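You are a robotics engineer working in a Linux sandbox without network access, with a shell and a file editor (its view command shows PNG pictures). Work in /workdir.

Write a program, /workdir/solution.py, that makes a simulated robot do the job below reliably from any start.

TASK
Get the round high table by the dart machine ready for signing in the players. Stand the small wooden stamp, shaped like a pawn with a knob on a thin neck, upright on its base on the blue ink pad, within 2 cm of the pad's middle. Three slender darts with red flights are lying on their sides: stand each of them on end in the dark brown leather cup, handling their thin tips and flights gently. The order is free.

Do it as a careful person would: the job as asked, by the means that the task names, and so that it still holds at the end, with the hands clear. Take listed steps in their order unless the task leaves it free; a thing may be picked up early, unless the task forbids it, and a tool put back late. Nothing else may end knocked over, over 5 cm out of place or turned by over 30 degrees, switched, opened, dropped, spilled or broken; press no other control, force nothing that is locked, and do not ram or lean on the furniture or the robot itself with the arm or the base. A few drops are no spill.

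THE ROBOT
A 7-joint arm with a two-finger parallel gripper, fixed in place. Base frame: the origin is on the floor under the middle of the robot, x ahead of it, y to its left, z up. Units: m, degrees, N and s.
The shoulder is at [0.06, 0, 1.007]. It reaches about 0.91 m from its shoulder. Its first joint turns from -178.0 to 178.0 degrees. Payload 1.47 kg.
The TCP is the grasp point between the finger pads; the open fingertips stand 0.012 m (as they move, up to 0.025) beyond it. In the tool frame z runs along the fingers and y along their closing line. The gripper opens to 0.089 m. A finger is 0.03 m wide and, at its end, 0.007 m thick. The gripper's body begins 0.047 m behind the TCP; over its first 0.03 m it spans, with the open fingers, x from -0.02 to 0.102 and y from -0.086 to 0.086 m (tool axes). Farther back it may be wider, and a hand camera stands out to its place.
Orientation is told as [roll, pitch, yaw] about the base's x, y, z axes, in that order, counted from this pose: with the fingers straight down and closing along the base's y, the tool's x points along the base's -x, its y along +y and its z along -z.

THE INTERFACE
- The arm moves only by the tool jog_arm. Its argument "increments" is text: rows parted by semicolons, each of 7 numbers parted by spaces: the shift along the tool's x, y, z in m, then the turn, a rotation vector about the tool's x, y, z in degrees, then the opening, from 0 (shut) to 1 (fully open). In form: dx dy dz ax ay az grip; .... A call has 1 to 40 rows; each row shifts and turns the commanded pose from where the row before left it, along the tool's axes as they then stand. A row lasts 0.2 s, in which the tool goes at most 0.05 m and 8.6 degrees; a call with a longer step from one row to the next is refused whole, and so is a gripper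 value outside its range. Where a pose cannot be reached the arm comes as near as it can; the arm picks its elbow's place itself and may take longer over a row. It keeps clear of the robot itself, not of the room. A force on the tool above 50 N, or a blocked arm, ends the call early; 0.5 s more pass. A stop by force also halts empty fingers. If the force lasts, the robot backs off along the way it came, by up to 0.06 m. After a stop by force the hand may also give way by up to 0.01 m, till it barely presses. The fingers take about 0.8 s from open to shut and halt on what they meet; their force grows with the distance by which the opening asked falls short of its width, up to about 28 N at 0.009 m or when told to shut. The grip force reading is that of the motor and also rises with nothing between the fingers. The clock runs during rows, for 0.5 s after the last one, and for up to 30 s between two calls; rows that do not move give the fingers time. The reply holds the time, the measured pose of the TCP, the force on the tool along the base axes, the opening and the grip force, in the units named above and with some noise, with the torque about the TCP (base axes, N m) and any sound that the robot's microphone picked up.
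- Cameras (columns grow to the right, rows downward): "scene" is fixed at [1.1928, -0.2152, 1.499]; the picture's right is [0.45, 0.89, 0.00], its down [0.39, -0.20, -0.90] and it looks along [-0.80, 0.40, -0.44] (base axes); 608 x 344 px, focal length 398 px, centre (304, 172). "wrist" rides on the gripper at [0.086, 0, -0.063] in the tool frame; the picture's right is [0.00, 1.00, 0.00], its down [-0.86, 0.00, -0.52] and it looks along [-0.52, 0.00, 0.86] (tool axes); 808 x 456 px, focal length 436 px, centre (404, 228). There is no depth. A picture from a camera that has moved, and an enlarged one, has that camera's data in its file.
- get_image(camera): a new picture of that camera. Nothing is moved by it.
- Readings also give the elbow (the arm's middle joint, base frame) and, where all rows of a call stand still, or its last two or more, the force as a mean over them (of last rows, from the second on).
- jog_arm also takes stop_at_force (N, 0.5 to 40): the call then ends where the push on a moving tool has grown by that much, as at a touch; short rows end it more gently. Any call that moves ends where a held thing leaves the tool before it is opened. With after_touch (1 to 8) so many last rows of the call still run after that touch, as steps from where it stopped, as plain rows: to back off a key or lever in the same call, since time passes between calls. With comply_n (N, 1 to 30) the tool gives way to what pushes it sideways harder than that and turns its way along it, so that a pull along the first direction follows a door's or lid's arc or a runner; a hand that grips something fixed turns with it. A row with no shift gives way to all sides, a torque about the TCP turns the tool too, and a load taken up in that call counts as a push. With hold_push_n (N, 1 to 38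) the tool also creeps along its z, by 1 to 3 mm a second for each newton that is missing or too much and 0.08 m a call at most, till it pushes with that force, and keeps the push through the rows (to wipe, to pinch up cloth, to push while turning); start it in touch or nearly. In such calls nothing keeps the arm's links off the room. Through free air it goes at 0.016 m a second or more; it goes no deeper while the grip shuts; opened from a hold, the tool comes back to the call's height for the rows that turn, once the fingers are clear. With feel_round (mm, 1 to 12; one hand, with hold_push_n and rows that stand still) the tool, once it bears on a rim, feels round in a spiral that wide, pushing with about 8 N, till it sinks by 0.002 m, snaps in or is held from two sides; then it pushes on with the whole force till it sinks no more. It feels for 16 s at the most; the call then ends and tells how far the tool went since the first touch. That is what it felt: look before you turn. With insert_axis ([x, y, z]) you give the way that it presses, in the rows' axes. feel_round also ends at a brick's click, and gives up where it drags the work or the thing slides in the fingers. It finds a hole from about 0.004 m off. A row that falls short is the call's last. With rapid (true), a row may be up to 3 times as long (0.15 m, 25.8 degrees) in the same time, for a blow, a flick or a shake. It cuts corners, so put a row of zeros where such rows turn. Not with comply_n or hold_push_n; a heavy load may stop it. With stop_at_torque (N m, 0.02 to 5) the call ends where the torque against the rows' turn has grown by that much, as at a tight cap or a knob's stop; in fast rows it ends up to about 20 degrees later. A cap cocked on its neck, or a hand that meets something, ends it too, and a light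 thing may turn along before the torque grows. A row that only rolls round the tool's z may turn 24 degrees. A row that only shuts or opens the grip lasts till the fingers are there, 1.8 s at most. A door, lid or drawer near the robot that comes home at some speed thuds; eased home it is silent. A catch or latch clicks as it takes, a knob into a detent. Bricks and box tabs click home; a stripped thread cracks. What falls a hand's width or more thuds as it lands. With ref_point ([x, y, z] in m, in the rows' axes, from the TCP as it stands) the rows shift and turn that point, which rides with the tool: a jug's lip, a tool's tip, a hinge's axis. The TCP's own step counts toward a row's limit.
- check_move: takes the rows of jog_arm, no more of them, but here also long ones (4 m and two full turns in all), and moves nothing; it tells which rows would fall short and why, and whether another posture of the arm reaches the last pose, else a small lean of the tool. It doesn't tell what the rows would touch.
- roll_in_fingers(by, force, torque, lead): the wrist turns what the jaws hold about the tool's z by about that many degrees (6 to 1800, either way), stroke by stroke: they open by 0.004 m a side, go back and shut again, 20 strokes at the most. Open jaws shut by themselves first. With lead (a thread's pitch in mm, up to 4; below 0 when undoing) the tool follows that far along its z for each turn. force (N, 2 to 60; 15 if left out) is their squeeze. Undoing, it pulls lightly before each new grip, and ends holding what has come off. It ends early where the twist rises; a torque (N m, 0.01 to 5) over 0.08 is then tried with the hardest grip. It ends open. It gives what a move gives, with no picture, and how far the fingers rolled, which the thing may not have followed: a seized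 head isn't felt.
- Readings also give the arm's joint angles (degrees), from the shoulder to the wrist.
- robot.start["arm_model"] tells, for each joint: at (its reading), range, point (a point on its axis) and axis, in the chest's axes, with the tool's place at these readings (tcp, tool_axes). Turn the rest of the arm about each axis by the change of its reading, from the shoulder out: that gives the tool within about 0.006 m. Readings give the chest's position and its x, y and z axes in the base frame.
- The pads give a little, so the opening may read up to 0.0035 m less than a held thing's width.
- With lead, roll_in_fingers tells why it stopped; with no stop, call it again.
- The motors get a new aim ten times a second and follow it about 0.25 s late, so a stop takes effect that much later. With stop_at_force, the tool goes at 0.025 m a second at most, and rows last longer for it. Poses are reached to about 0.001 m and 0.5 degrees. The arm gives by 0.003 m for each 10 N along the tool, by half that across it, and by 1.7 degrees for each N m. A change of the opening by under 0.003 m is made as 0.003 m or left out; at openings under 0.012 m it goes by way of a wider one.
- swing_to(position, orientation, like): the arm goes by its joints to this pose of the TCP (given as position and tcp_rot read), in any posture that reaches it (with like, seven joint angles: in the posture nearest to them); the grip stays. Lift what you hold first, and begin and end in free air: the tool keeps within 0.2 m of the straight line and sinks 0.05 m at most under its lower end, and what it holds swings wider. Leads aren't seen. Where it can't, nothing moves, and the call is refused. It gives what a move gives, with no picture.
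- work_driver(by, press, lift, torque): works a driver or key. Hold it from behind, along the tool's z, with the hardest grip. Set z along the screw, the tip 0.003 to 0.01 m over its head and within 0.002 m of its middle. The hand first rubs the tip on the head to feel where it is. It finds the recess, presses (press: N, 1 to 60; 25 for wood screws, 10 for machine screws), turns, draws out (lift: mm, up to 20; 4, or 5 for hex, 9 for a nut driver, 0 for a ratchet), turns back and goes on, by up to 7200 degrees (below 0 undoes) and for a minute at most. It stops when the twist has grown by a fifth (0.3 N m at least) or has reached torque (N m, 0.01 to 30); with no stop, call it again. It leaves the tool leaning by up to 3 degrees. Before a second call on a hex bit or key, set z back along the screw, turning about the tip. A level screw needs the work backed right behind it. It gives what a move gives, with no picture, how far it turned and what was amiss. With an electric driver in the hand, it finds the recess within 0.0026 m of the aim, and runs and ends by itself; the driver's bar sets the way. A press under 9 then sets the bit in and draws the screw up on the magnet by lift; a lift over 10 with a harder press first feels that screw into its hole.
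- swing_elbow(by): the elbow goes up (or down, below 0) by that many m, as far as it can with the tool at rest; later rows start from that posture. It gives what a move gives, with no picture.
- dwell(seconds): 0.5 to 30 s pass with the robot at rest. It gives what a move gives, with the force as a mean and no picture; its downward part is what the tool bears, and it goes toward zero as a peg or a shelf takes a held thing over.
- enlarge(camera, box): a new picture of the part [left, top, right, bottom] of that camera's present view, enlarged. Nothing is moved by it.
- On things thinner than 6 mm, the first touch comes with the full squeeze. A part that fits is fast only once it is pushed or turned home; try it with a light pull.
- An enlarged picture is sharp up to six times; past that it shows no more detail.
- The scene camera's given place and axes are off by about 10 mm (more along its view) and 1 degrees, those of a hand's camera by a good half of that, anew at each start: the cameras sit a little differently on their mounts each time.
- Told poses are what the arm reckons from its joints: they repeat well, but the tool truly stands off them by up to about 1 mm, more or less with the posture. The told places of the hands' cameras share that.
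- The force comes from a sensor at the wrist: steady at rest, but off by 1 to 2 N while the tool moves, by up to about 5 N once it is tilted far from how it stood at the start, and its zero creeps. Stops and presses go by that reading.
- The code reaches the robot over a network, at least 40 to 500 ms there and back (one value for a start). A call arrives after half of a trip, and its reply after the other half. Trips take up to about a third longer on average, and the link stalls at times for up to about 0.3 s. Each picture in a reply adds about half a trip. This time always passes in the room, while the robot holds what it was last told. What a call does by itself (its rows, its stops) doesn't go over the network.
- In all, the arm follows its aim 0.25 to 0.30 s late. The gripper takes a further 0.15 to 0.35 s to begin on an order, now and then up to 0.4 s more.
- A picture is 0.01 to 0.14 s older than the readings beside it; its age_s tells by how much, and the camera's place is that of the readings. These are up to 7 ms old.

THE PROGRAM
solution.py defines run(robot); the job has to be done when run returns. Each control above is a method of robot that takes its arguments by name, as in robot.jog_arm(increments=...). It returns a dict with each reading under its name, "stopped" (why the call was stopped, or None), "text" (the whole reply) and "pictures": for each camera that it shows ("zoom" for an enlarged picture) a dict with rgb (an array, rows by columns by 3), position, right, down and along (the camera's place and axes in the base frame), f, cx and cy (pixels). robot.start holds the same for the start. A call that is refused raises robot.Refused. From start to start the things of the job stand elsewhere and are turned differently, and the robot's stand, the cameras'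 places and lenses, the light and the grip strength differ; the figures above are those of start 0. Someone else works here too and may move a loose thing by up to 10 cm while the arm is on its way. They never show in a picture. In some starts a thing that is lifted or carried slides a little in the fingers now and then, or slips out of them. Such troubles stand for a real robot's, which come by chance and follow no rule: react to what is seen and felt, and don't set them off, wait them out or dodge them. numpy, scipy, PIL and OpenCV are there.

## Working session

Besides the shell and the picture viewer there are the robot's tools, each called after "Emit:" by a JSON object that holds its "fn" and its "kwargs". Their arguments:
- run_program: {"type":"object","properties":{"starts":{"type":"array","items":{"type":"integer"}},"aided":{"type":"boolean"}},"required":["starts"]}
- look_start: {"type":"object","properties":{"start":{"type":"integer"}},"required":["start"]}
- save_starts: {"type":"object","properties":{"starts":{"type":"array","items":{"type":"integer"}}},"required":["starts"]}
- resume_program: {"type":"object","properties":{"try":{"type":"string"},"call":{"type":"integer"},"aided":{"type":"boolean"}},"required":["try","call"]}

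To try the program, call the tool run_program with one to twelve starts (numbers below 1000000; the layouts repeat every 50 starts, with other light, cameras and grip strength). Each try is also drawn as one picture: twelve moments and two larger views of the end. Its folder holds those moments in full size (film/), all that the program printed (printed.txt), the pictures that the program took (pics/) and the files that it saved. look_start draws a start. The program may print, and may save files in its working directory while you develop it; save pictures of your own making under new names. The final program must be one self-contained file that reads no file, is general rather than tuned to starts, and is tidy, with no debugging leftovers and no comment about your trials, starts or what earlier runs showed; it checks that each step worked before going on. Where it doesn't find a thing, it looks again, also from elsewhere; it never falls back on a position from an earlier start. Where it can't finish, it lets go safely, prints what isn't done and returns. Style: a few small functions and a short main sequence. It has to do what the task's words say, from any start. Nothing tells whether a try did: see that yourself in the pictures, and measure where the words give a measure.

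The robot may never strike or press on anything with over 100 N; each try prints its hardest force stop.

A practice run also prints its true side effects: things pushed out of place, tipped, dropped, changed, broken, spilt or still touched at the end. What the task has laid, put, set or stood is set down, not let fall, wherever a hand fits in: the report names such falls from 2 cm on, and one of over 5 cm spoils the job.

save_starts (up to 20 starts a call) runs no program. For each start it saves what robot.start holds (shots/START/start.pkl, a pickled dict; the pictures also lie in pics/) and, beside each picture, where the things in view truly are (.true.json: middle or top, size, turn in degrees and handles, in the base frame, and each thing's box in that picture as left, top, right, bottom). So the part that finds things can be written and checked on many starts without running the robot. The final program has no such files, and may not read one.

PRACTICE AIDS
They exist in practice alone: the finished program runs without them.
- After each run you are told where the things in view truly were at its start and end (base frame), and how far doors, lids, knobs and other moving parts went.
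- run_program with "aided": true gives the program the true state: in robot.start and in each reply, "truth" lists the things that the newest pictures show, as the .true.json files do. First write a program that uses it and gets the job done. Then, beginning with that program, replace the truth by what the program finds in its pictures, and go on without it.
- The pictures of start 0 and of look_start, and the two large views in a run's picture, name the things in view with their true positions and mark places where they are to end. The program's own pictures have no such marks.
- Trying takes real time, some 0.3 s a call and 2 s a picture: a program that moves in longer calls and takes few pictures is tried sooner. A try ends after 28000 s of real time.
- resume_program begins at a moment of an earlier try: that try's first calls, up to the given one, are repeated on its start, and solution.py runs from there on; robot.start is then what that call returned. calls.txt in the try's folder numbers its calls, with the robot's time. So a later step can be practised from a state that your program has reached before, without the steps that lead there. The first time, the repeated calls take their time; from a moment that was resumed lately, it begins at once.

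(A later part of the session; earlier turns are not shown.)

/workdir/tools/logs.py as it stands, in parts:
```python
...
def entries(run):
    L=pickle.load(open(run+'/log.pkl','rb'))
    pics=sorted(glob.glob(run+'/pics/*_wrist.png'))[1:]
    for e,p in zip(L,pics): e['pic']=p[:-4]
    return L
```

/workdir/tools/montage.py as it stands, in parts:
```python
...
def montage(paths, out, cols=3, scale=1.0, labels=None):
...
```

```bash
cd /workdir && cat dev/p4_eye.py dev/p5_job.py
```

```text
# ---------------------------------------------------------------- looking

MOUNT_SPREAD = np.array([0.004, 0.004, 0.008, 0.009, 0.009, 0.009])  # m and radians


def inward(arm, position):
    return unit((arm.model.shoulder - position) * [1, 1, 0])


def adjusted(views, marks, seen, mount, height):
    """The mount and the table's height with which each mark falls on the pixels where it was seen."""
    def misfit(x):
        cameras, places = [view.remounted(x[:6]) for view in views], np.insert(x[7:].reshape(-1, 2), 2, x[6], 1)
        pixels = [cameras[view].pixels(places[mark] + (marks[mark][2] - height) * UP) - pixel for view, mark, pixel in seen]
        return np.concatenate([*np.multiply(pixels, 2), x[:6] / MOUNT_SPREAD, [(x[6] - HIGH_TABLE) / 0.05]])

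    guess = np.concatenate([mount, [height], *(mark[:2] for mark in marks)])
    x = least_squares(misfit, guess, loss="cauchy", f_scale=2.5, x_scale=0.001).x
    return x[:6], x[6]


class Eye:
    """Looks with the hand's camera."""

    def __init__(self, arm):
        self.arm, self.mount = arm, np.zeros(6)

    def aim(self, table, target, distance, azimuth=0, slant=CAMERA_SLANT):
        """Brings the camera above a target, leaning outward no more than it must; tells whether it could."""
        out = bearing(-inward(self.arm, target))
        rot = turn(heading(out - 90), np.arange(0.0, 56, 5)) @ slanted(out + azimuth, slant)
        along = rot @ turn(heading(-90), CAMERA_SLANT) @ UP
        q, spare = self.arm.model.rate([(target - distance * along - rot @ CAMERA_AT, rot, FULL_OPENING)], table.posts())
        if spare.max() > 0.02:
            self.arm.travel(q[(spare > 0.02).argmax()], table.posts())
        return spare.max() > 0.02

    def shoot(self):
        """A view as the camera's told place gives it, and the fingers that stand in it."""
        arm = self.arm
        fingers = np.split(finger_points(arm.reading["opening"]), 2)
        fingers = [arm.position + np.vstack([finger, finger - 0.02 * UP]) @ arm.rot.T for finger in fingers]
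        return View.of(arm.robot.get_image(camera="wrist")["pictures"]["wrist"]), fingers

    def clear(self, view, fingers):
        return view.remounted(self.mount).without(fingers, 12)

    def look(self, table):
        view = self.clear(*self.shoot())
        sightings(view, table)
        return view

    def confirm(self, table, thing):
        """Measures a thing anew; tells whether it is in its place, as far as the camera can see."""
        view, pattern = self.clear(*self.shoot()), PATTERNS[thing.kind]
        seen = [entry for _, entry in sightings(view, table, PATTERNS if self.arm.load is None else [thing.kind])]
        return thing in seen or (thing in table.things and pattern.share(view, thing) < pattern.in_sight + 0.1)

    def overviews(self, table):
        return [(table.middle + shift * inward(self.arm, table.middle), 0.44) for shift in (0.13, -0.13)]

    def calibrate(self, table):
        """Finds how the camera sits on its mount, and the table's height, from the same things seen from several sides."""
        shots = [self.shoot() for vantage in self.overviews(table) if self.aim(table, *vantage)]
        for shot in shots:
            sightings(self.clear(*shot), table)
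        target = np.mean([thing.at(0.05) for thing in table.things if thing.kind != "cup"] or [table.middle], 0)
        sides = [(target, 0.30, 90, 15), (target, 0.30, 0, 50), (target, 0.30, -90, 15)]
        shots += [self.shoot() for vantage in sides if self.aim(table, *vantage)]
        for _ in range(3):
            views = [self.clear(*shot) for shot in shots]
            table.middle, table.things, marks, seen = find_table(views, table.middle[2]), [], [], []
            for index, view in enumerate(views):
                for thing, _ in sightings(view, table):
                    if thing.kind != "stamp" and PATTERNS[thing.kind].share(view, thing) > 0.9:
                        mark = thing.spots(PATTERNS[thing.kind].centre)
                        gaps = [np.linalg.norm(mark - other) for other in marks] + [0.025]
                        seen.append((index, np.argmin(gaps), view.pixels(mark)))
                        marks += [mark] * int(np.argmin(gaps) == len(marks))
            if len(seen) < len(marks) + 3:
                raise Trouble("too little was seen to set the camera by")
            self.mount, table.middle[2] = adjusted([view for view, _ in shots], marks, seen, self.mount, table.middle[2])

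    def look_into_cup(self, table):
        """Measures the cup from above, and where flights stand in it."""
        if self.aim(table, table.cup.place + CUP_HEIGHT * UP, 0.24):
            view = self.look(table)
            grid = level_grid(table.cup.place + (CUP_HEIGHT + 0.005) * UP, 0.056, 0.002)
            red = ndimage.binary_opening(view.sample(RED, grid) > 0.6) & (level_distance(grid, table.cup.place) < 0.056)
            table.flights = grid[red] - table.cup.place

    def survey(self, table):
        """Looks the table over afresh, and from nearer and other sides for as long as something is missing."""
        fresh = Table(table.middle, in_cup=table.in_cup)
        spots = [table.pad.place] * (table.pad is not None) + list(table.middle + 0.17 * heading(np.arange(0.0, 360, 60)))
        closer = [(spot, 0.28, 0, slant) for slant in (CAMERA_SLANT, 55) for spot in spots]
        for count, vantage in enumerate(self.overviews(table) + closer, 1):
            if self.aim(table, *vantage):
                self.look(fresh)
            if count >= 2 and fresh.all_found():
                break
        table.things, table.in_cup = fresh.things, min(table.in_cup, DARTS - len(fresh.darts))
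        if table.stamp and not table.stamp_stands() and self.aim(table, table.stamp.place, 0.28):
            self.look(table)
        if table.cup:
            self.look_into_cup(table)


# ---------------------------------------------------------------- taking a thing

SPARE = 0.004  # room that every planned pose keeps


def lowest_finger_point(rot):
    return (rot[..., 2, :] @ finger_points(NARROW).T).min(-1)


def approach(arm, position, rot, wide, narrow):
    """Stages on the way to a grip: high and near, both with a free view of the thing, just above it, and there."""
    near = position + 0.04 * UP - 0.08 * rot[..., 2] * [1, 1, 0]
    high = near + 0.11 * UP + 0.05 * inward(arm, position)
    return [(high, rot, wide), (near, rot, wide), (position + 0.012 * UP, rot, narrow), (position, rot, narrow)]


def cheapest(cost, spare):
    """Index of the cheapest way that has room, wider room counting for it; None if there is none."""
    cost = np.where(spare > SPARE, cost - 400 * spare.clip(0, 0.02), np.inf)
    return cost.argmin() if np.isfinite(cost.min()) else None


def close_in(arm, eye, table, thing, pose, wide, narrow):
    """Comes down to just above a grip, measuring the thing twice on the way. `pose` gives the grip for the thing."""
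    high = approach(arm, *pose(), wide, narrow)[0]
    arm.travel(arm.model.solve(high[0][None], high[1][None])[0][0], table.posts())
    arm.jaws(wide)
    for stage in (1, 2):
        if not eye.confirm(table, thing):
            raise Trouble(f"the {thing.kind} is no longer where it was")
        stages = approach(arm, *(part[None] for part in pose()), wide, narrow)[stage:]
        if arm.model.rate(stages, table.posts(thing))[1][0] < -0.002:
            raise Trouble("something is in the hand's way")
        arm.move(stages[0][0][0], stages[0][1][0], stages[0][2])


def lift(arm, table, thing, points):
    """Lifts a gripped thing, which is covered by these points, and notes where it came from."""
    position, rot = arm.aim
    table.things.remove(thing)
    arm.load, arm.taken = (points - position) @ rot, (arm.posture, position, rot)
    arm.move(position + 0.025 * UP + 0.01 * inward(arm, position), step=0.008)


def put_back(arm, table):
    """Sets the held thing down where it was taken."""
    q, position, rot = arm.taken
    arm.travel(arm.model.refine(q[None], position[None] + 0.025 * UP, rot[None])[0][0], table.posts())
    arm.feel(position - 0.01 * UP, rot)
    arm.let_go(arm.reading["opening"] + 0.014)


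# ---------------------------------------------------------------- the stamp

ROUND_KNOB = 0.06  # opening


def knob_pose(table, stamp, rot):
    """Poses with the knob between the fingers, which stay above the table."""
    short = np.maximum(0, table.middle[2] + 0.003 - stamp.knob[2] - lowest_finger_point(rot))
    return stamp.knob - np.asarray(short / -rot[..., 2, 2])[..., None] * rot[..., 2], rot


def pad_ways(arm, table, stamp, position, rot):
    """For a stamp taken in this pose: the ways to stand it on the pad, their postures with the pad in view, the cheapest."""
    askew = np.arange(0, 360, 15.0)
    motion = turn(UP, table.pad.yaw + askew) @ stamp.axes.T
    goal, rot = table.pad.place + PAD_HEIGHT * UP + motion @ (position - stamp.place), motion @ rot
    spots = goal, goal - 0.05 * rot[..., 2], goal + 0.02 * UP, goal + 0.025 * UP - 0.04 * rot[..., 0] * [1, 1, 0]
    load = (stamp.spots(box_points(*STAMP_BASE)) - position) @ (motion[0].T @ rot[0])
    q, spare = arm.model.rate([(spot, rot, ROUND_KNOB) for spot in spots], table.posts(stamp, table.pad), load)
    return goal, q, cheapest(0.3 * np.abs(wrapped(askew, 180)) + 8 * np.abs(q - arm.posture).sum(1), spare)


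def knob_grip(arm, table):
    """Tool axes in which the knob can be taken and the stamp then stood on the pad."""
    stamp = table.stamp
    azimuth, slant = np.array(list(product(np.arange(0.0, 360, 15), (0.0, 15, 30, 45, 55)))).T
    rot = slanted(azimuth, slant)
    q, spare = arm.model.rate(approach(arm, *knob_pose(table, stamp, rot), FULL_OPENING, ROUND_KNOB), table.posts(stamp))
    spare[np.abs(rot[:, :, 1] @ stamp.axes[:, 2]) > 0.5] = -1  # a finger would meet the neck
    cost = 0.3 * np.abs(slant - 15) + 4 * np.abs(q[:, 6]) + 40 * (rot[:, :, 2] @ stamp.axes[:, 2] > -0.6)
    while (best := cheapest(cost, spare)) is not None:
        if pad_ways(arm, table, stamp, *knob_pose(table, stamp, rot[best]))[2] is not None:
            return rot[best]
        spare[best] = -1
    return None


def take_stamp(arm, eye, table, stamp, rot):
    close_in(arm, eye, table, stamp, lambda: knob_pose(table, stamp, rot), FULL_OPENING, ROUND_KNOB)
    arm.feel(*knob_pose(table, stamp, rot))
    if not 0.02 < arm.jaws(0.0) < 0.034:
        arm.jaws(ROUND_KNOB)
        raise Trouble("the fingers missed the stamp's knob")
    lift(arm, table, stamp, stamp.spots(box_points(*STAMP_BASE)))


def set_stamp_on_pad(arm, eye, table, stamp):
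    pad, place = table.pad, table.pad.place
    goal, q, best = pad_ways(arm, table, stamp, *arm.taken[1:])
    if best is None:
        raise Trouble("the pad is out of reach")
    arm.travel(q[best], table.posts())
    if not eye.confirm(table, pad):
        if table.pad is pad:
            raise Trouble("the pad is no longer where it was")
        return set_stamp_on_pad(arm, eye, table, stamp)
    arm.move(goal[best] + pad.place - place + 0.015 * UP, step=0.012)
    if not arm.feel(arm.aim[0] - 0.033 * UP, force=2.5):
        raise Trouble("the stamp met no pad")
    arm.let_go(ROUND_KNOB)
    table.things.append(Thing("stamp", pad.place + PAD_HEIGHT * UP, pad.yaw))
    arm.draw_back(0.05)


def move_stamp(arm, eye, table):
    """Stands the stamp on the pad, if that is to do and can be done; tells whether it was."""
    stamp = table.stamp
    if None in (stamp, table.pad) or table.stamp_stands() or (rot := knob_grip(arm, table)) is None:
        return False
    take_stamp(arm, eye, table, stamp, rot)
    set_stamp_on_pad(arm, eye, table, stamp)
    return True


# ---------------------------------------------------------------- the darts

ON_SHAFT, ON_BARREL = 0.074, 0.030  # where the fingers' low corner meets a dart
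LOW_CORNER = np.array([-FINGER_HALF, 0.0, FINGER_END])
LEAN = 12.0  # of a dart that is let go in the cup, away from the hand


def dart_pose(place, yaw, along, facing, slant):
    """Poses with the fingers on the table, astride a dart. They face its flight (0) or its tip (180), or nearly so."""
    rot = slanted(yaw + facing, slant)
    return place + np.asarray(along)[..., None] * heading(yaw) - rot @ LOW_CORNER, rot


def astride(facing):
    """Opening that takes in a dart which lies this much askew."""
    return NARROW + 0.035 * np.abs(np.tan(np.radians(facing)))


def choose_dart_grip(arm, table, dart, alongs, skews, ends, slants):
    """The grip (place along the dart, facing, slant) with the least skew that has room; None if none has."""
    for skew in skews:
        along, facing, slant = np.array(list(product(alongs, {end + way * skew for end in ends for way in (1, -1)}, slants)), float).T
        stages = approach(arm, *dart_pose(dart.place, dart.yaw, along, facing, slant), max(LOOKING, astride(skew)), astride(skew))
        q, spare = arm.model.rate(stages, table.posts(dart))
        best = cheapest(1000 * np.abs(along - alongs[0]) + 0.2 * np.abs(slant - slants[0]) + 4 * np.abs(q[:, 6]), spare)
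        if best is not None:
            return along[best], facing[best], slant[best]
    return None


def cup_grip(arm, table, dart):
    """A grip on the shaft with the fingers slanted toward the tip: only so do they fit into the cup's mouth."""
    return choose_dart_grip(arm, table, dart, [ON_SHAFT], [0], [180], [50, 45])


def any_grip(arm, table, dart):
    """A grip on the barrel. Fingers that come askew turn the dart as they shut."""
    return choose_dart_grip(arm, table, dart, [ON_BARREL, 0.012, 0.062], [0, 10, 20, 30, 45], [0, 180], [20, 8, 30, 40, 50, 60])


def take_dart(arm, eye, table, dart, grip):
    """Returns the grip as it is once the fingers have squared the dart."""
    along, facing, slant = grip
    close_in(arm, eye, table, dart, lambda: dart_pose(dart.place, dart.yaw, *grip), max(LOOKING, astride(facing)), astride(facing))
    touched = arm.feel(arm.aim[0] - 0.024 * UP)
    if touched and arm.opening > NARROW + 0.001:  # the fingertips go forward as they shut
        arm.move(arm.aim[0] + 0.005 * UP)
        arm.jaws(NARROW)
        touched = arm.feel(arm.aim[0] - 0.010 * UP)
    if not touched:
        raise Trouble("the fingers met no table")
    if not 0.002 < arm.jaws(0.0) < 0.012:
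        arm.jaws(NARROW)
        raise Trouble("the fingers missed the dart")
    skew = wrapped(facing, 180)
    axis = dart.at(along) + np.outer(np.linspace(0, DART_END, 9) - along, heading(dart.yaw + skew))
    axis[:, 2] = arm.position[2] + lowest_finger_point(arm.rot) + DART_AXIS
    lift(arm, table, dart, axis)
    return along, facing - skew, slant


def free_spot(arm, table, grip):
    """Where to lay a held dart so that it is easily taken for the cup: the posture above that spot, and the dart there."""
    middles = level_grid(table.middle, TABLE_RADIUS, 0.03).reshape(-1, 3)
    middles, yaws = np.repeat(middles, 18, 0), np.tile(np.arange(0, 360, 20.0), len(middles))
    places = middles - 0.05 * heading(yaws)
    outline = places[:, None] + np.linspace(TIP, DART_END, 9)[:, None] * heading(yaws)[:, None]
    posts = table.posts()
    free = (level_distance(outline, table.middle).max(1) < TABLE_RADIUS - 0.04) & (gap_to(posts[1:], outline) > 0.03)
    cost = level_distance(middles, arm.position) + 0.002 * np.abs(wrapped(yaws - bearing(inward(arm, middles))))
    order = np.flatnonzero(free)[cost[free].argsort()]
    for next_grip in ((ON_SHAFT, 180, 50), (ON_BARREL, 0, 8)):  # the second takes one more laying
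        for some in np.array_split(order, len(order) // 100 + 1):
            position, rot = dart_pose(places[some], yaws[some], *grip)
            q, spare = arm.model.rate([(position, rot, NARROW), (position + 0.025 * UP, rot, NARROW)], posts)
            for nudge in (-0.015, 0.015):
                if (spare > 0.012).any():
                    again = dart_pose(places[some] + nudge * inward(arm, places[some]), yaws[some], *next_grip)
                    spare = np.minimum(spare, arm.model.rate(approach(arm, *again, LOOKING, NARROW), posts)[1])
            if (good := spare > 0.012).any():
                return q[good.argmax()], Thing("dart", places[some][good.argmax()], yaws[some][good.argmax()])
    raise Trouble("there is no free spot to lay the dart on")


def lay_dart_anew(arm, table, grip):
    q, laid = free_spot(arm, table, grip)
    arm.travel(q, table.posts())
    arm.feel(arm.aim[0] - 0.035 * UP)
    arm.let_go(NARROW)
    table.things.append(laid)
    arm.move(arm.aim[0] + 0.025 * UP)


def cup_stages(table, load, azimuth):
    """Stages that bring a held dart into the cup from each azimuth, how far ahead it ends and how high off the floor."""
    ahead, front, axis = heading(azimuth), load[0], unit(load[-1] - load[0])
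    forward, aside = ahead @ table.flights.T, np.abs(heading(azimuth + 90) @ table.flights.T)
    in_lane = (aside < FLIGHT_HALF + 0.003) | (forward < -0.020)
    reach = np.minimum(0.021, np.where(in_lane, forward, 1).min(1, initial=1) - 0.007)
    foot = reach - (CUP_HEIGHT - CUP_FLOOR) * np.tan(np.radians(LEAN))
    upright = np.degrees(np.arctan2(-axis[0], -axis[2]))

    def pose(along, height, lean):
        rot = slanted(azimuth + 180, lean - upright)
        return table.cup.place + np.multiply(along, ahead.T).T + np.multiply.outer(height, UP) - rot @ front, rot

    position, rot = pose(foot, CUP_FLOOR, LEAN)
    near_rim = table.cup.place + CUP_HEIGHT * UP - (CUP_INSIDE - 0.0025) * ahead
    overlap = FINGER_HALF + 0.002 - np.einsum("ni,ni->n", near_rim - position, rot[:, :, 0])
    gap = np.maximum(0.001, overlap / -rot[:, 2, 0])
    poses = [pose(-0.04, CUP_HEIGHT + 0.055, LEAN), pose(foot - 0.002, CUP_HEIGHT + 0.025, LEAN),
             pose(foot - 0.002, CUP_FLOOR + gap + 0.045, LEAN - 6), pose(foot, CUP_FLOOR + gap, LEAN)]
    return [(*p, NARROW) for p in poses], reach, gap


def choose_cup_side(arm, table):
    """The azimuth from which a held dart gets deepest into the cup, past the flights that stand there."""
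    azimuth = np.arange(0.0, 360, 6)
    stages, reach, gap = cup_stages(table, arm.load, azimuth)
    q, spare = arm.model.rate(stages, table.posts(table.cup))
    usable = spare > 2 * SPARE
    cost = 4000 * gap - 2000 * reach + np.abs(q - arm.posture).sum(1)
    if len(table.flights) == 0:  # the first two lean 84 degrees apart, if they can, and the last goes between them
        cost += 30 * ~np.any([np.roll(usable, way * 7) & np.roll(usable, way * 14) for way in (1, -1)], axis=0)
    elif table.darts:
        apart = wrapped(azimuth - bearing(table.flights.mean(0)))
        between = np.round((azimuth - apart / 2) / 6).astype(int) % len(azimuth)
        cost += 0.5 * np.abs(np.abs(apart) - 84) + 15 * ~usable[between]
    best = cheapest(cost, np.where(gap < 0.03, spare, -1))
    if best is None:
        raise Trouble("the hand cannot get a dart into the cup")
    return azimuth[best:best + 1]


def leave_cup(arm):
    """Lets the dart lean onto the wall and opens the fingers only as far as there is room for them."""
    arm.let_go(0.012)
    position, rot = arm.aim
    arm.move(position - 0.03 * rot[:, 2], step=0.008)
    arm.move(position - 0.05 * rot[:, 2] + 0.005 * UP, opening=0.04, step=0.005)
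    arm.glide(position - 0.10 * rot[:, 2] + 0.03 * UP, opening=FULL_OPENING)


def stand_dart_in_cup(arm, eye, table):
    cup, azimuth = table.cup, choose_cup_side(arm, table)

    def stage(index):
        position, rot, _ = cup_stages(table, arm.load, azimuth)[0][index]
        return position[0], rot[0]

    arm.travel(arm.model.solve(*(part[None] for part in stage(0)))[0][0], table.posts())
    for index in (1, 2):
        if not eye.confirm(table, cup):
            if table.cup is cup:
                raise Trouble("the cup is no longer where it was")
            return stand_dart_in_cup(arm, eye, table)
        if index == 1:
            arm.move(*stage(index))
    if arm.feel(*stage(2), force=4.0, step=0.005):
        arm.move(*stage(1))
        raise Trouble("the dart met something at the cup's mouth")
    table.in_cup += 1
    table.flights = np.vstack([table.flights, 0.03 * heading(azimuth)])
    try:
        arm.feel(*stage(3), force=1.5)
    finally:
        leave_cup(arm)


def move_a_dart(arm, eye, table, darts):
    """Puts one of these darts in the cup, or else lays one so that it can be taken for the cup; tells whether it could."""
    darts = sorted(darts, key=lambda dart: level_distance(dart.place, arm.model.shoulder))
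    for choose, dart in product((cup_grip, any_grip), darts):
        if table.cup and (grip := choose(arm, table, dart)):
            grip = take_dart(arm, eye, table, dart, grip)
            stand_dart_in_cup(arm, eye, table) if choose is cup_grip else lay_dart_anew(arm, table, grip)
            return True
    return False


# ---------------------------------------------------------------- the job

MOST_STEPS = 30


def next_step(arm, eye, table):
    """First the darts that the stamp on the pad or darts in the cup would shut in, then the stamp, then the other darts."""
    goals = [thing.place for thing in (table.pad, table.cup) if thing]
    close = [dart for dart in table.darts if any(level_distance(goal, dart.at(ON_BARREL)) < 0.11 for goal in goals)]
    return move_a_dart(arm, eye, table, close) or move_stamp(arm, eye, table) or move_a_dart(arm, eye, table, table.darts)


def get_clear(arm, table):
    """Ends a step that went wrong with nothing in the hand, and the hand clear of the table."""
    with suppress(Trouble):
        if arm.load is not None:
            put_back(arm, table)
    with suppress(Trouble):
        arm.glide(arm.aim[0] + 0.05 * UP + 0.02 * inward(arm, arm.position))


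def left_to_do(table):
    return (["the stamp does not stand on the pad"] * (not table.stamp_stands())
            + [f"{DARTS - table.in_cup} of the darts not seen to go into the cup"] * (table.in_cup < DARTS))


def run(robot):
    arm = Arm(robot)
    eye, table = Eye(arm), Table(find_table(map(View.of, robot.start["pictures"].values()), HIGH_TABLE))
    idle = 0
    for _ in range(MOST_STEPS):
        try:
            if not eye.mount.any():
                eye.calibrate(table)
            eye.survey(table)
            if not left_to_do(table):
                break
            idle = 0 if next_step(arm, eye, table) else idle + 1
            if idle == 2:
                break
        except (Trouble, robot.Refused) as trouble:
            print(f"Starting the step anew: {trouble}.")
            get_clear(arm, table)
    print("Not done: " + "; ".join(left_to_do(table)) if left_to_do(table) else "Done.")
```

```bash
cd /workdir && cat dev/debug.py; cat tools/logs.py; ls runs; ls tools
```

```text
# ================================================================ debugging harness
import pickle, builtins, time
_log=open('log.txt','w',buffering=1); _L=[]; _S={}
def log(*a): builtins.print(*a,file=_log)
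def print(*a): log('PRINT',*a); builtins.print(*a)
def _truth(tr):
    out=[]
    for t in tr or []:
        c=np.array(t['centre']); c[2]=t['foot_top_z'][0]; k=t['name'].split()[-1]
        if k=='dart': c=c-0.0615*heading(t['yaw'])
        out.append((Thing(k,c,t['yaw']),t))
    return out
class Spy:
    def __init__(s,r): s._r=r; s.start=r.start; s.Refused=r.Refused; s.n=0
    def __getattr__(s,n):
        def f(**kw):
            s.n+=1
            try: l=getattr(s._r,n)(**kw)
            except s.Refused as e: log('      REFUSED',n,str(e)[:150]); raise
            if n=='get_image':
                _S['truth']=l.get('truth'); arm=_S['arm']
                _L.append(dict(tag='look',call=s.n,reading={k:v for k,v in l.items() if k not in('pictures','text')},arm={k:v for k,v in arm.reading.items() if k not in('pictures','text')},load=arm.load,mount=_S['eye'].mount,middle=_S.get('middle')))
                pickle.dump(_L,open('log.pkl','wb')); log('   pic',len(_L)-1,'call',s.n)
            if n in('jog_arm','swing_to'):
                s.line=f"{s.n} {n[:3]} t{l['time']} {l['position']} F{l['force']} o{l['opening']} q{np.round(l['joint angles']).astype(int).tolist()} {(l['stopped'] or '')[:60]}"
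                s.line+=''.join(' '+x[:60] for x in l['text'].split('\n') if 'sound' in x or 'heard' in x or 'short' in x)
            return l
        return f
def _wrap(owner,name,before=None,after=None):
    g=globals(); old=g[name] if owner is None else getattr(owner,name)
    def f(*a,**k):
        if before: before(*a,**k)
        r=old(*a,**k)
        if after: after(r,*a,**k)
        return r
    g.__setitem__(name,f) if owner is None else setattr(owner,name,f)
def _note(s,reading,position,rot):
    p=np.array(reading['position']); log('     ',s.robot.line,'err',np.round(1000*(p-position),1))
_wrap(Arm,'note',_note)
_wrap(Arm,'__init__',lambda s,r:_S.__setitem__('arm',s)); _wrap(Eye,'__init__',lambda s,r:_S.__setitem__('eye',s))
def _seen(r,view,table,kinds=None):
    _S['middle']=table.middle.copy()
    if _S.get('cal'): return
    parts=[]
    for th,_ in r:
        c=th.spots(PATTERNS[th.kind].centre); ts=[t for t,_ in _truth(_S.get('truth')) if t.kind==th.kind]
        txt='%s[%.3f %.3f %.0f d%.2f]'%(th.kind,*th.place[:2],th.yaw,th.doubt)
        if ts:
            t=min(ts,key=lambda t:level_distance(t.spots(PATTERNS[t.kind].centre),c)); e=level_distance(t.spots(PATTERNS[t.kind].centre),c)*1000
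            txt+='e%.1f'%e+('!!' if e>6 else '')
        parts.append(txt)
    log('    seen',' '.join(parts))
_wrap(None,'sightings',None,_seen)
def _cal(r,s,table): _S['cal']=False; log('CAL',(s.mount[:3]*1000).round(1),np.degrees(s.mount[3:]).round(2),table.middle.round(4))
_wrap(Eye,'calibrate',lambda *a:_S.__setitem__('cal',True),_cal)
_wrap(Eye,'survey',lambda *a:log('SURVEY'),lambda r,s,t:log('TABLE',[x.kind for x in t.things],'in_cup',t.in_cup,'flights',len(t.flights),'stands',t.stamp_stands(),'cpu %.0f'%time.process_time()))
_wrap(None,'take_dart',lambda a,e,t,d,g:log('TAKE DART',d.place.round(3),round(d.yaw),np.round(g,3)))
_wrap(None,'take_stamp',lambda a,e,t,s,r:log('TAKE STAMP',s.place.round(3),s.tilt))
_wrap(None,'choose_cup_side',None,lambda r,a,t:log('CUP SIDE',r,[x.round(4) for x in cup_stages(t,a.load,r)[1:]]))
for _n in ('lay_dart_anew','set_stamp_on_pad','put_back','leave_cup'): _wrap(None,_n,lambda *a,_n=_n:log(_n.upper()))
_run=run
def run(robot):
    try: _run(Spy(robot))
    except Exception:
        import traceback; log(traceback.format_exc()); raise
import pickle,glob,json,numpy as np,os
def entries(run):
    L=pickle.load(open(run+'/log.pkl','rb'))
    pics=sorted(glob.glob(run+'/pics/*_wrist.png'))[1:]
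    for e,p in zip(L,pics): e['pic']=p[:-4]
    return L
003_start5
004_start3
005_start4
006_start0
006_start1
007_start0
007_start1
007_start10
007_start32
008_start11
008_start13
008_start14
008_start17
008_start2
008_start21
008_start26
008_start28
008_start31
008_start37
008_start6
008_start8
009_start14
009_start2
cam.py
data.py
fake.py
lay.py
logs.py
montage.py
plot.py
t_cal.py
t_cal2.py
t_cal3.py
t_cal4.py
t_cup.py
t_draw.py
t_draw2.py
t_draw3.py
t_draw4.py
t_fit.py
t_marg.py
t_stats.py
```

```bash
cd /workdir && grep -v '^      ' runs/009_start14/log.txt | cut -c1-220 | head -150
```

```text
   pic 0 call 4
   pic 1 call 6
   pic 2 call 9
   pic 3 call 12
   pic 4 call 15
CAL [-0.6 -6.4 -8.3] [-1.01  0.05  0.04] [0.344  0.4    0.9874]
SURVEY
   pic 5 call 18
    seen cup[0.168 0.400 -4 d0.44]e1.2 dart[0.410 0.349 7 d0.67]e0.7 dart[0.571 0.226 148 d0.60]e1.6 dart[0.433 0.300 186 d0.45]e0.9
   pic 6 call 20
    seen pad[0.434 0.513 94 d0.43]e1.0 stamp[0.325 0.513 -0 d0.45]e2.2 token[0.563 0.450 -8 d0.53]e1.0
   pic 7 call 22
    seen pad[0.434 0.513 94 d0.34]e0.7 stamp[0.326 0.513 -0 d0.27]e0.6 token[0.564 0.450 -0 d0.65]e0.6
   pic 8 call 24
    seen cup[0.170 0.400 2 d0.25]e0.6 dart[0.435 0.299 184 d0.69]e0.9
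TABLE ['cup', 'dart', 'dart', 'dart', 'pad', 'stamp', 'token'] in_cup 0 flights 0 stands False cpu 8
TAKE STAMP [0.326 0.513 0.987] 0.0
   pic 9 call 27
    seen dart[0.411 0.349 8 d0.63]e1.4 stamp[0.327 0.514 -0 d0.28]e0.6
   pic 10 call 29
    seen pad[0.435 0.515 94 d0.46]e2.0 stamp[0.327 0.511 1 d0.19]e1.9
SET_STAMP_ON_PAD
   pic 11 call 35
    seen pad[0.435 0.513 94 d0.19]e0.4
SURVEY
   pic 12 call 42
    seen cup[0.168 0.400 -3 d0.44]e0.9 dart[0.411 0.349 7 d0.67]e0.4 dart[0.572 0.227 148 d0.60]e1.0 dart[0.434 0.300 186 d0.45]e0.4
   pic 13 call 44
    seen pad[0.434 0.514 94 d0.44]e1.6 stamp[0.437 0.514 138 d0.41]e0.6 token[0.563 0.451 -0 d0.53]e1.5
   pic 14 call 47
    seen cup[0.169 0.400 3 d0.25]e0.2 dart[0.434 0.299 184 d0.52]e0.6
TABLE ['cup', 'dart', 'dart', 'dart', 'pad', 'stamp', 'token'] in_cup 0 flights 0 stands True cpu 11
TAKE DART [0.434 0.299 0.987] 184 [7.4e-02 1.8e+02 5.0e+01]
   pic 15 call 51
    seen pad[0.434 0.513 94 d0.85]e1.5 dart[0.434 0.300 185 d0.34]e0.7 dart[0.409 0.349 7 d0.74]e1.6
   pic 16 call 53
    seen dart[0.435 0.300 185 d0.18]e0.7
CUP SIDE [102.] [array([0.021]), array([0.001])]
   pic 17 call 60
    seen cup[0.170 0.398 1 d0.42]e2.0
   pic 18 call 62
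    seen cup[0.170 0.398 4 d0.32]e1.8
LEAVE_CUP
SURVEY
   pic 19 call 72
    seen cup[0.168 0.400 -4 d0.69]e0.9 dart[0.411 0.349 7 d0.67]e0.3 dart[0.571 0.226 148 d0.60]e1.5
   pic 20 call 74
    seen pad[0.433 0.513 94 d0.44]e1.8 stamp[0.437 0.513 138 d0.41]e1.0 token[0.563 0.450 -0 d0.53]e1.0
   pic 21 call 77
    seen cup[0.170 0.400 -3 d0.35]e0.5
TABLE ['cup', 'dart', 'dart', 'pad', 'stamp', 'token'] in_cup 1 flights 123 stands True cpu 13
TAKE DART [0.571 0.226 0.987] 148 [7.4e-02 1.8e+02 5.0e+01]
   pic 22 call 81
    seen dart[0.572 0.227 148 d0.70]e0.4 token[0.564 0.451 2 d0.60]e1.1
   pic 23 call 83
    seen 
PRINT Starting the step anew: the dart is no longer where it was.
SURVEY
   pic 24 call 87
    seen cup[0.168 0.400 4 d0.68]e1.5 dart[0.410 0.349 8 d0.67]e0.9 dart[0.492 0.256 146 d0.50]e0.8
   pic 25 call 89
    seen pad[0.434 0.513 94 d0.44]e1.3 stamp[0.437 0.514 138 d0.41]e0.9 token[0.564 0.450 2 d0.52]e0.6
   pic 26 call 92
    seen cup[0.170 0.400 -4 d0.35]e0.5
TABLE ['cup', 'dart', 'dart', 'pad', 'stamp', 'token'] in_cup 1 flights 124 stands True cpu 15
TAKE DART [0.492 0.256 0.987] 146 [7.4e-02 1.8e+02 5.0e+01]
   pic 27 call 96
    seen dart[0.411 0.350 7 d0.81]e0.6 dart[0.493 0.256 146 d0.86]e0.3 token[0.563 0.451 2 d0.72]e1.0
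   pic 28 call 98
    seen dart[0.494 0.255 146 d0.18]e1.2
CUP SIDE [186.] [array([0.021]), array([0.001])]
   pic 29 call 105
    seen cup[0.170 0.401 1 d0.66]e1.5
   pic 30 call 107
    seen cup[0.171 0.401 -1 d0.50]e2.0
LEAVE_CUP
SURVEY
   pic 31 call 116
    seen cup[0.168 0.400 -2 d1.05]e0.9 dart[0.410 0.349 7 d0.67]e0.5
   pic 32 call 118
    seen pad[0.434 0.513 94 d0.44]e1.5 stamp[0.437 0.514 138 d0.41]e0.8 token[0.563 0.450 -5 d0.53]e0.8
   pic 33 call 121
    seen cup[0.166 0.402 -2 d0.60]e3.5
TABLE ['cup', 'dart', 'pad', 'stamp', 'token'] in_cup 2 flights 242 stands True cpu 17
TAKE DART [0.41  0.349 0.987] 7 [ 0.03  0.   20.  ]
   pic 34 call 124
    seen pad[0.435 0.514 94 d0.56]e0.8 stamp[0.436 0.519 133 d0.78]e5.2
   pic 35 call 126
    seen dart[0.411 0.349 8 d0.28]e0.4
LAY_DART_ANEW
SURVEY
   pic 36 call 141
    seen dart[0.481 0.358 200 d0.48]e1.1
   pic 37 call 143
    seen pad[0.433 0.514 94 d0.44]e2.1 stamp[0.436 0.514 138 d0.41]e0.4 token[0.563 0.451 5 d0.53]e1.7
   pic 38 call 145
    seen pad[0.434 0.513 94 d0.35]e0.8 stamp[0.437 0.514 138 d0.25]e1.1 token[0.564 0.451 1 d0.40]e0.7
   pic 39 call 147
    seen pad[0.434 0.514 94 d0.36]e1.6 stamp[0.434 0.517 136 d0.37]e3.6 token[0.563 0.451 -2 d0.31]e1.3
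   pic 40 call 149
    seen pad[0.435 0.513 94 d0.45]e0.5 stamp[0.437 0.513 138 d0.41]e1.0 token[0.564 0.451 -1 d0.44]e0.7
   pic 41 call 151
    seen pad[0.434 0.514 94 d0.45]e1.1 stamp[0.440 0.514 138 d0.49]e3.7
   pic 42 call 153
    seen 
   pic 43 call 155
    seen cup[0.169 0.400 1 d1.04]e0.3
   pic 44 call 157
    seen dart[0.482 0.357 200 d1.00]e0.8
TABLE ['dart', 'pad', 'stamp', 'token', 'cup'] in_cup 2 flights 223 stands True cpu 23
TAKE DART [0.481 0.358 0.987] 200 [7.4e-02 1.8e+02 5.0e+01]
   pic 45 call 160
    seen pad[0.434 0.513 94 d0.62]e1.0 dart[0.481 0.358 200 d0.32]e1.4 stamp[0.439 0.520 137 d0.76]e6.4!!
   pic 46 call 162
    seen dart[0.482 0.358 200 d0.19]e1.1
CUP SIDE [102.] [array([0.021]), array([0.001])]
   pic 47 call 169
    seen cup[0.169 0.398 -5 d0.81]e1.7
   pic 48 call 171
    seen cup[0.170 0.398 -5 d0.62]e2.2
LEAVE_CUP
SURVEY
   pic 49 call 181
    seen 
   pic 50 call 183
    seen pad[0.433 0.514 94 d0.44]e1.9 stamp[0.437 0.514 139 d0.41]e0.6 token[0.563 0.451 6 d0.53]e1.3
   pic 51 call 185
    seen pad[0.435 0.514 94 d0.28]e0.7 stamp[0.437 0.514 138 d0.25]e1.2 token[0.564 0.451 2 d0.40]e0.5
   pic 52 call 187
    seen pad[0.434 0.515 94 d0.36]e2.4 stamp[0.434 0.519 136 d0.38]e4.8 token[0.564 0.451 1 d0.31]e1.3
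   pic 53 call 189
    seen pad[0.435 0.513 94 d0.28]e0.6 stamp[0.437 0.514 138 d0.26]e1.0 token[0.564 0.451 -3 d0.44]e0.8
   pic 54 call 191
    seen pad[0.434 0.514 94 d0.45]e0.9 stamp[0.439 0.513 142 d0.49]e2.9
   pic 55 call 193
    seen cup[0.167 0.403 -0 d0.51]e3.6
   pic 56 call 195
    seen cup[0.166 0.402 -3 d0.69]e3.2
TABLE ['pad', 'stamp', 'token', 'cup'] in_cup 3 flights 287 stands True cpu 27
PRINT Done.
```

```bash
cd /workdir && cat runs/009_start14/printed.txt; ls runs/009_start14; cat tools/montage.py; cat tools/data.py; cat tools/lay.py; cat tools/fake.py
```

```text
Starting the step anew: the dart is no longer where it was.
Done.
calls.txt
film
film.png
log.pkl
log.txt
pics
printed.txt
solution.py
import sys, cv2, numpy as np
def montage(paths, out, cols=3, scale=1.0, labels=None):
    ims=[cv2.imread(p) if isinstance(p,str) else p for p in paths]
    ims=[cv2.resize(i,None,fx=scale,fy=scale,interpolation=cv2.INTER_AREA if scale<1 else cv2.INTER_CUBIC) for i in ims]
    h=max(i.shape[0] for i in ims); w=max(i.shape[1] for i in ims)
    rows=(len(ims)+cols-1)//cols
    M=np.zeros((rows*h,cols*w,3),np.uint8)
    for k,i in enumerate(ims):
        r,c=divmod(k,cols)
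        M[r*h:r*h+i.shape[0],c*w:c*w+i.shape[1]]=i
        if labels: cv2.putText(M,str(labels[k]),(c*w+4,r*h+18),0,0.6,(0,255,255),2)
    cv2.imwrite(out,M)
import sys; sys.path.insert(0,'/workdir/tools')
from lay import *; from logs import *; from montage import montage; import cv2, cam
def pic(p): return cam.load(p)
def tool(S,a): return np.array(a['position']), S.Rotation.from_euler('xyz',a['tcp_rot'],degrees=True).as_matrix()@S.FINGERS_DOWN
def truth(S,tr):
    out=[]
    for t in tr:
        c=np.array(t['centre']); c[2]=t['foot_top_z'][0]; k=t['name'].split()[-1]
        if k=='dart':
            if t['foot_top_z'][1]>1.015: continue
            c=c-0.0615*S.heading(t['yaw']); c[2]=0.987
        out.append((k,S.Thing(k,c,t['yaw'])))
    return out
def middle(S,run):
    return S.find_table([S.View.of(pic(run+'/pics/000_'+c)) for c in ('scene','wrist')],1.0)*[1,1,0]+[0,0,0.987]
import json,pickle,numpy as np,sys,os
def build(parts,extra=''):
    src=''.join(open('/workdir/dev/%s.py'%p).read() for p in parts)+extra
    import types; m=types.ModuleType('sol'); sys.modules['sol']=m
    open('/tmp/sol_%d.py'%os.getpid(),'w').write(src)
    exec(compile(src,'/tmp/sol_%d.py'%os.getpid(),'exec'),m.__dict__); return m
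def start(n): return pickle.load(open('/workdir/shots/%d/start.pkl'%n,'rb'))
def things(n):
    a=json.load(open('/workdir/shots/%d/pics/000_scene.true.json'%n))['things']
    for t in json.load(open('/workdir/shots/%d/pics/000_wrist.true.json'%n))['things']:
        if not any(np.allclose(t['centre'],o['centre'],atol=2e-3) for o in a): a.append(t)
    return a
def table(S,n,st=None):
    st=st or start(n)
    T=S.Table(S.find_table([S.View.of(p) for p in st["pictures"].values()],1.0)); T.middle[2]=0.987
    for t in things(n):
        c=np.array(t['centre']); c[2]=t['foot_top_z'][0]; k=t['name'].split()[-1]
        if k=='dart': T.things.append(S.Thing(k,c-0.0615*S.heading(t['yaw']),t['yaw']))
        else: T.things.append(S.Thing(k,c,t['yaw']))
    return T
import sys,time; sys.path.insert(0,'/workdir/tools')
from lay import *
import io,contextlib
S=build(['p1_arm','p2_table','p3_see','p5_job'])
R=S.Rotation
class FakeArm(S.Arm):
    def __init__(s,st):
        s.robot=None; s.reading=dict(st); s.model=S.Kinematics(st); s.free=S.Kinematics(st)
        s.free.low,s.free.high=np.radians(np.array(st['arm_model']['range'])).T; s.free.low[3]=np.radians(24)
        s.aim=s.position,s.rot; s.opening=S.FULL_OPENING; s.load=None; s.swings=0; s.short=0; s.maxh=0; s.via=0
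    def put(s,q):
        p,r=s.model.forward(q[None])[:2]
        s.reading=dict(position=p[0],tcp_rot=R.from_matrix(r[0]@S.FINGERS_DOWN).as_euler('xyz',degrees=True),opening=s.opening,stopped=None); s.reading['joint angles']=np.degrees(q); s.aim=p[0],r[0]
        if s.load is not None: s.maxh=max(s.maxh,p[0][2]-0.987); s.via=max(s.via,S.level_distance(p[0],s.T.middle))
    def swing(s,q,p,r): s.swings+=1; s.put(q)
    def glide(s,position,rot=None,opening=None,step=0,**g):
        rot=s.aim[1] if rot is None else rot
        before=s.opening
        s.opening=s.opening if opening is None else opening
        if g:
            low=position[2]+S.lowest_finger_point(rot)
            if s.load is not None and len(s.load)>9: position=position+0.015*S.UP
            elif low<0.987: position=position+(0.987-low)*S.UP
        q,ok=s.free.refine(s.posture[None],position[None],rot[None]); s.put(q[0])
        if not ok[0] or abs(q[0,6])>3.05: s.short+=1; print('SHORT',np.degrees(q[0]).round())
        if g: s.reading['stopped']='touch'
        if s.opening==0: s.reading['opening']=0.028 if before>0.05 else 0.004
        return bool(ok[0]) and not g
class Eye:
    def __init__(s,arm): s.arm=arm; s.n=[]
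    def look(s,t): pass
    def look_into_cup(s,t):
        az=S.bearing(t.flights[-1]); k=sum(abs(S.wrapped(az-a))<45 for a in s.n); s.n.append(az)
        pts=np.array([(x-0.008*k)*S.heading(az)+y*S.heading(az+90) for x in (0.019,0.03,0.042) for y in (-0.015,0,0.015)])
        t.flights=np.vstack([t.flights[:-1],pts])
def one(n,seed=None,tip=False):
    st=start(n); T=table(S,n,st); arm=FakeArm(st); eye=Eye(arm); arm.T=T
    if seed is not None:
        rng=np.random.default_rng(seed*100+n)
        for d in T.darts:
            for _ in range(50):
                y=rng.uniform(0,360); e=S.Thing(d.at(0.06)-0.06*S.heading(y)+rng.uniform(-.04,.04,3)*[1,1,0],y); o=e.at(np.linspace(0,.123,9))
                if S.gap_to(T.posts(d)[1:],o)>0.02 and S.level_distance(o,T.middle).max()<0.29: d.place,d.yaw=e.place,e.yaw; break
        if tip:
            for _ in range(50):
                e=S.Thing(T.stamp.place+0.016*S.UP,rng.uniform(0,360),90.); 
                if S.gap_to(T.posts(T.stamp)[1:],np.array([e.place,e.knob])-0.016*S.UP)>0.02: break
            T.stamp=e
    q=np.radians([0,-15,0,85,0,80,0.]); q[0]=np.radians(S.bearing(T.middle-arm.model.shoulder)); arm.put(q)
    buf=io.StringIO(); t0=time.process_time(); res='ok'
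    with contextlib.redirect_stdout(buf):
        try:
            if tip: T.darts=[]
            for k in range(11):
                if not T.darts and T.stamp_stands(): break
                S.next_step(arm,eye,T)
            else: res='LOOP'
        except S.Trouble as e: res='TROUBLE '+str(e)
    return res,arm,buf.getvalue(),time.process_time()-t0
if __name__=='__main__':
    seed=None if sys.argv[1]=='-' else int(sys.argv[1]); tip='tip' in sys.argv
    ns=[int(a) for a in sys.argv[2:] if a.isdigit()] or range(40)
    for n in ns:
        res,arm,out,cpu=one(n,seed,tip)
        import re
        gaps=re.findall(r'azimuth \[(\d+)\.\] reach \[(\S+)\] gap \[(\S+)\]',out)
        print(n,res,'sw',arm.swings,'short',arm.short,'maxh %.2f maxr %.2f cpu %.1f'%(arm.maxh,arm.via,cpu),[(int(a),int(float(b)*1000),int(float(c)*1000)) for a,b,c in gaps],[tuple(int(float(x)) for x in g) for g in re.findall(r'stage \S+ (\S+) (\S+)',out)])
        if 'v' in sys.argv: print(out)
```

```bash
cd /workdir && mkdir -p view && python3 - <<'E'
import sys; sys.path.insert(0,'tools')
from logs import *; from montage import montage
L=entries('runs/009_start14')
ids=[31,33,36,49,55,56,47,48]
montage([L[i]['pic']+'.png' for i in ids],'view/m.png',cols=2,labels=ids)
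E
```

```text
(no output)
```

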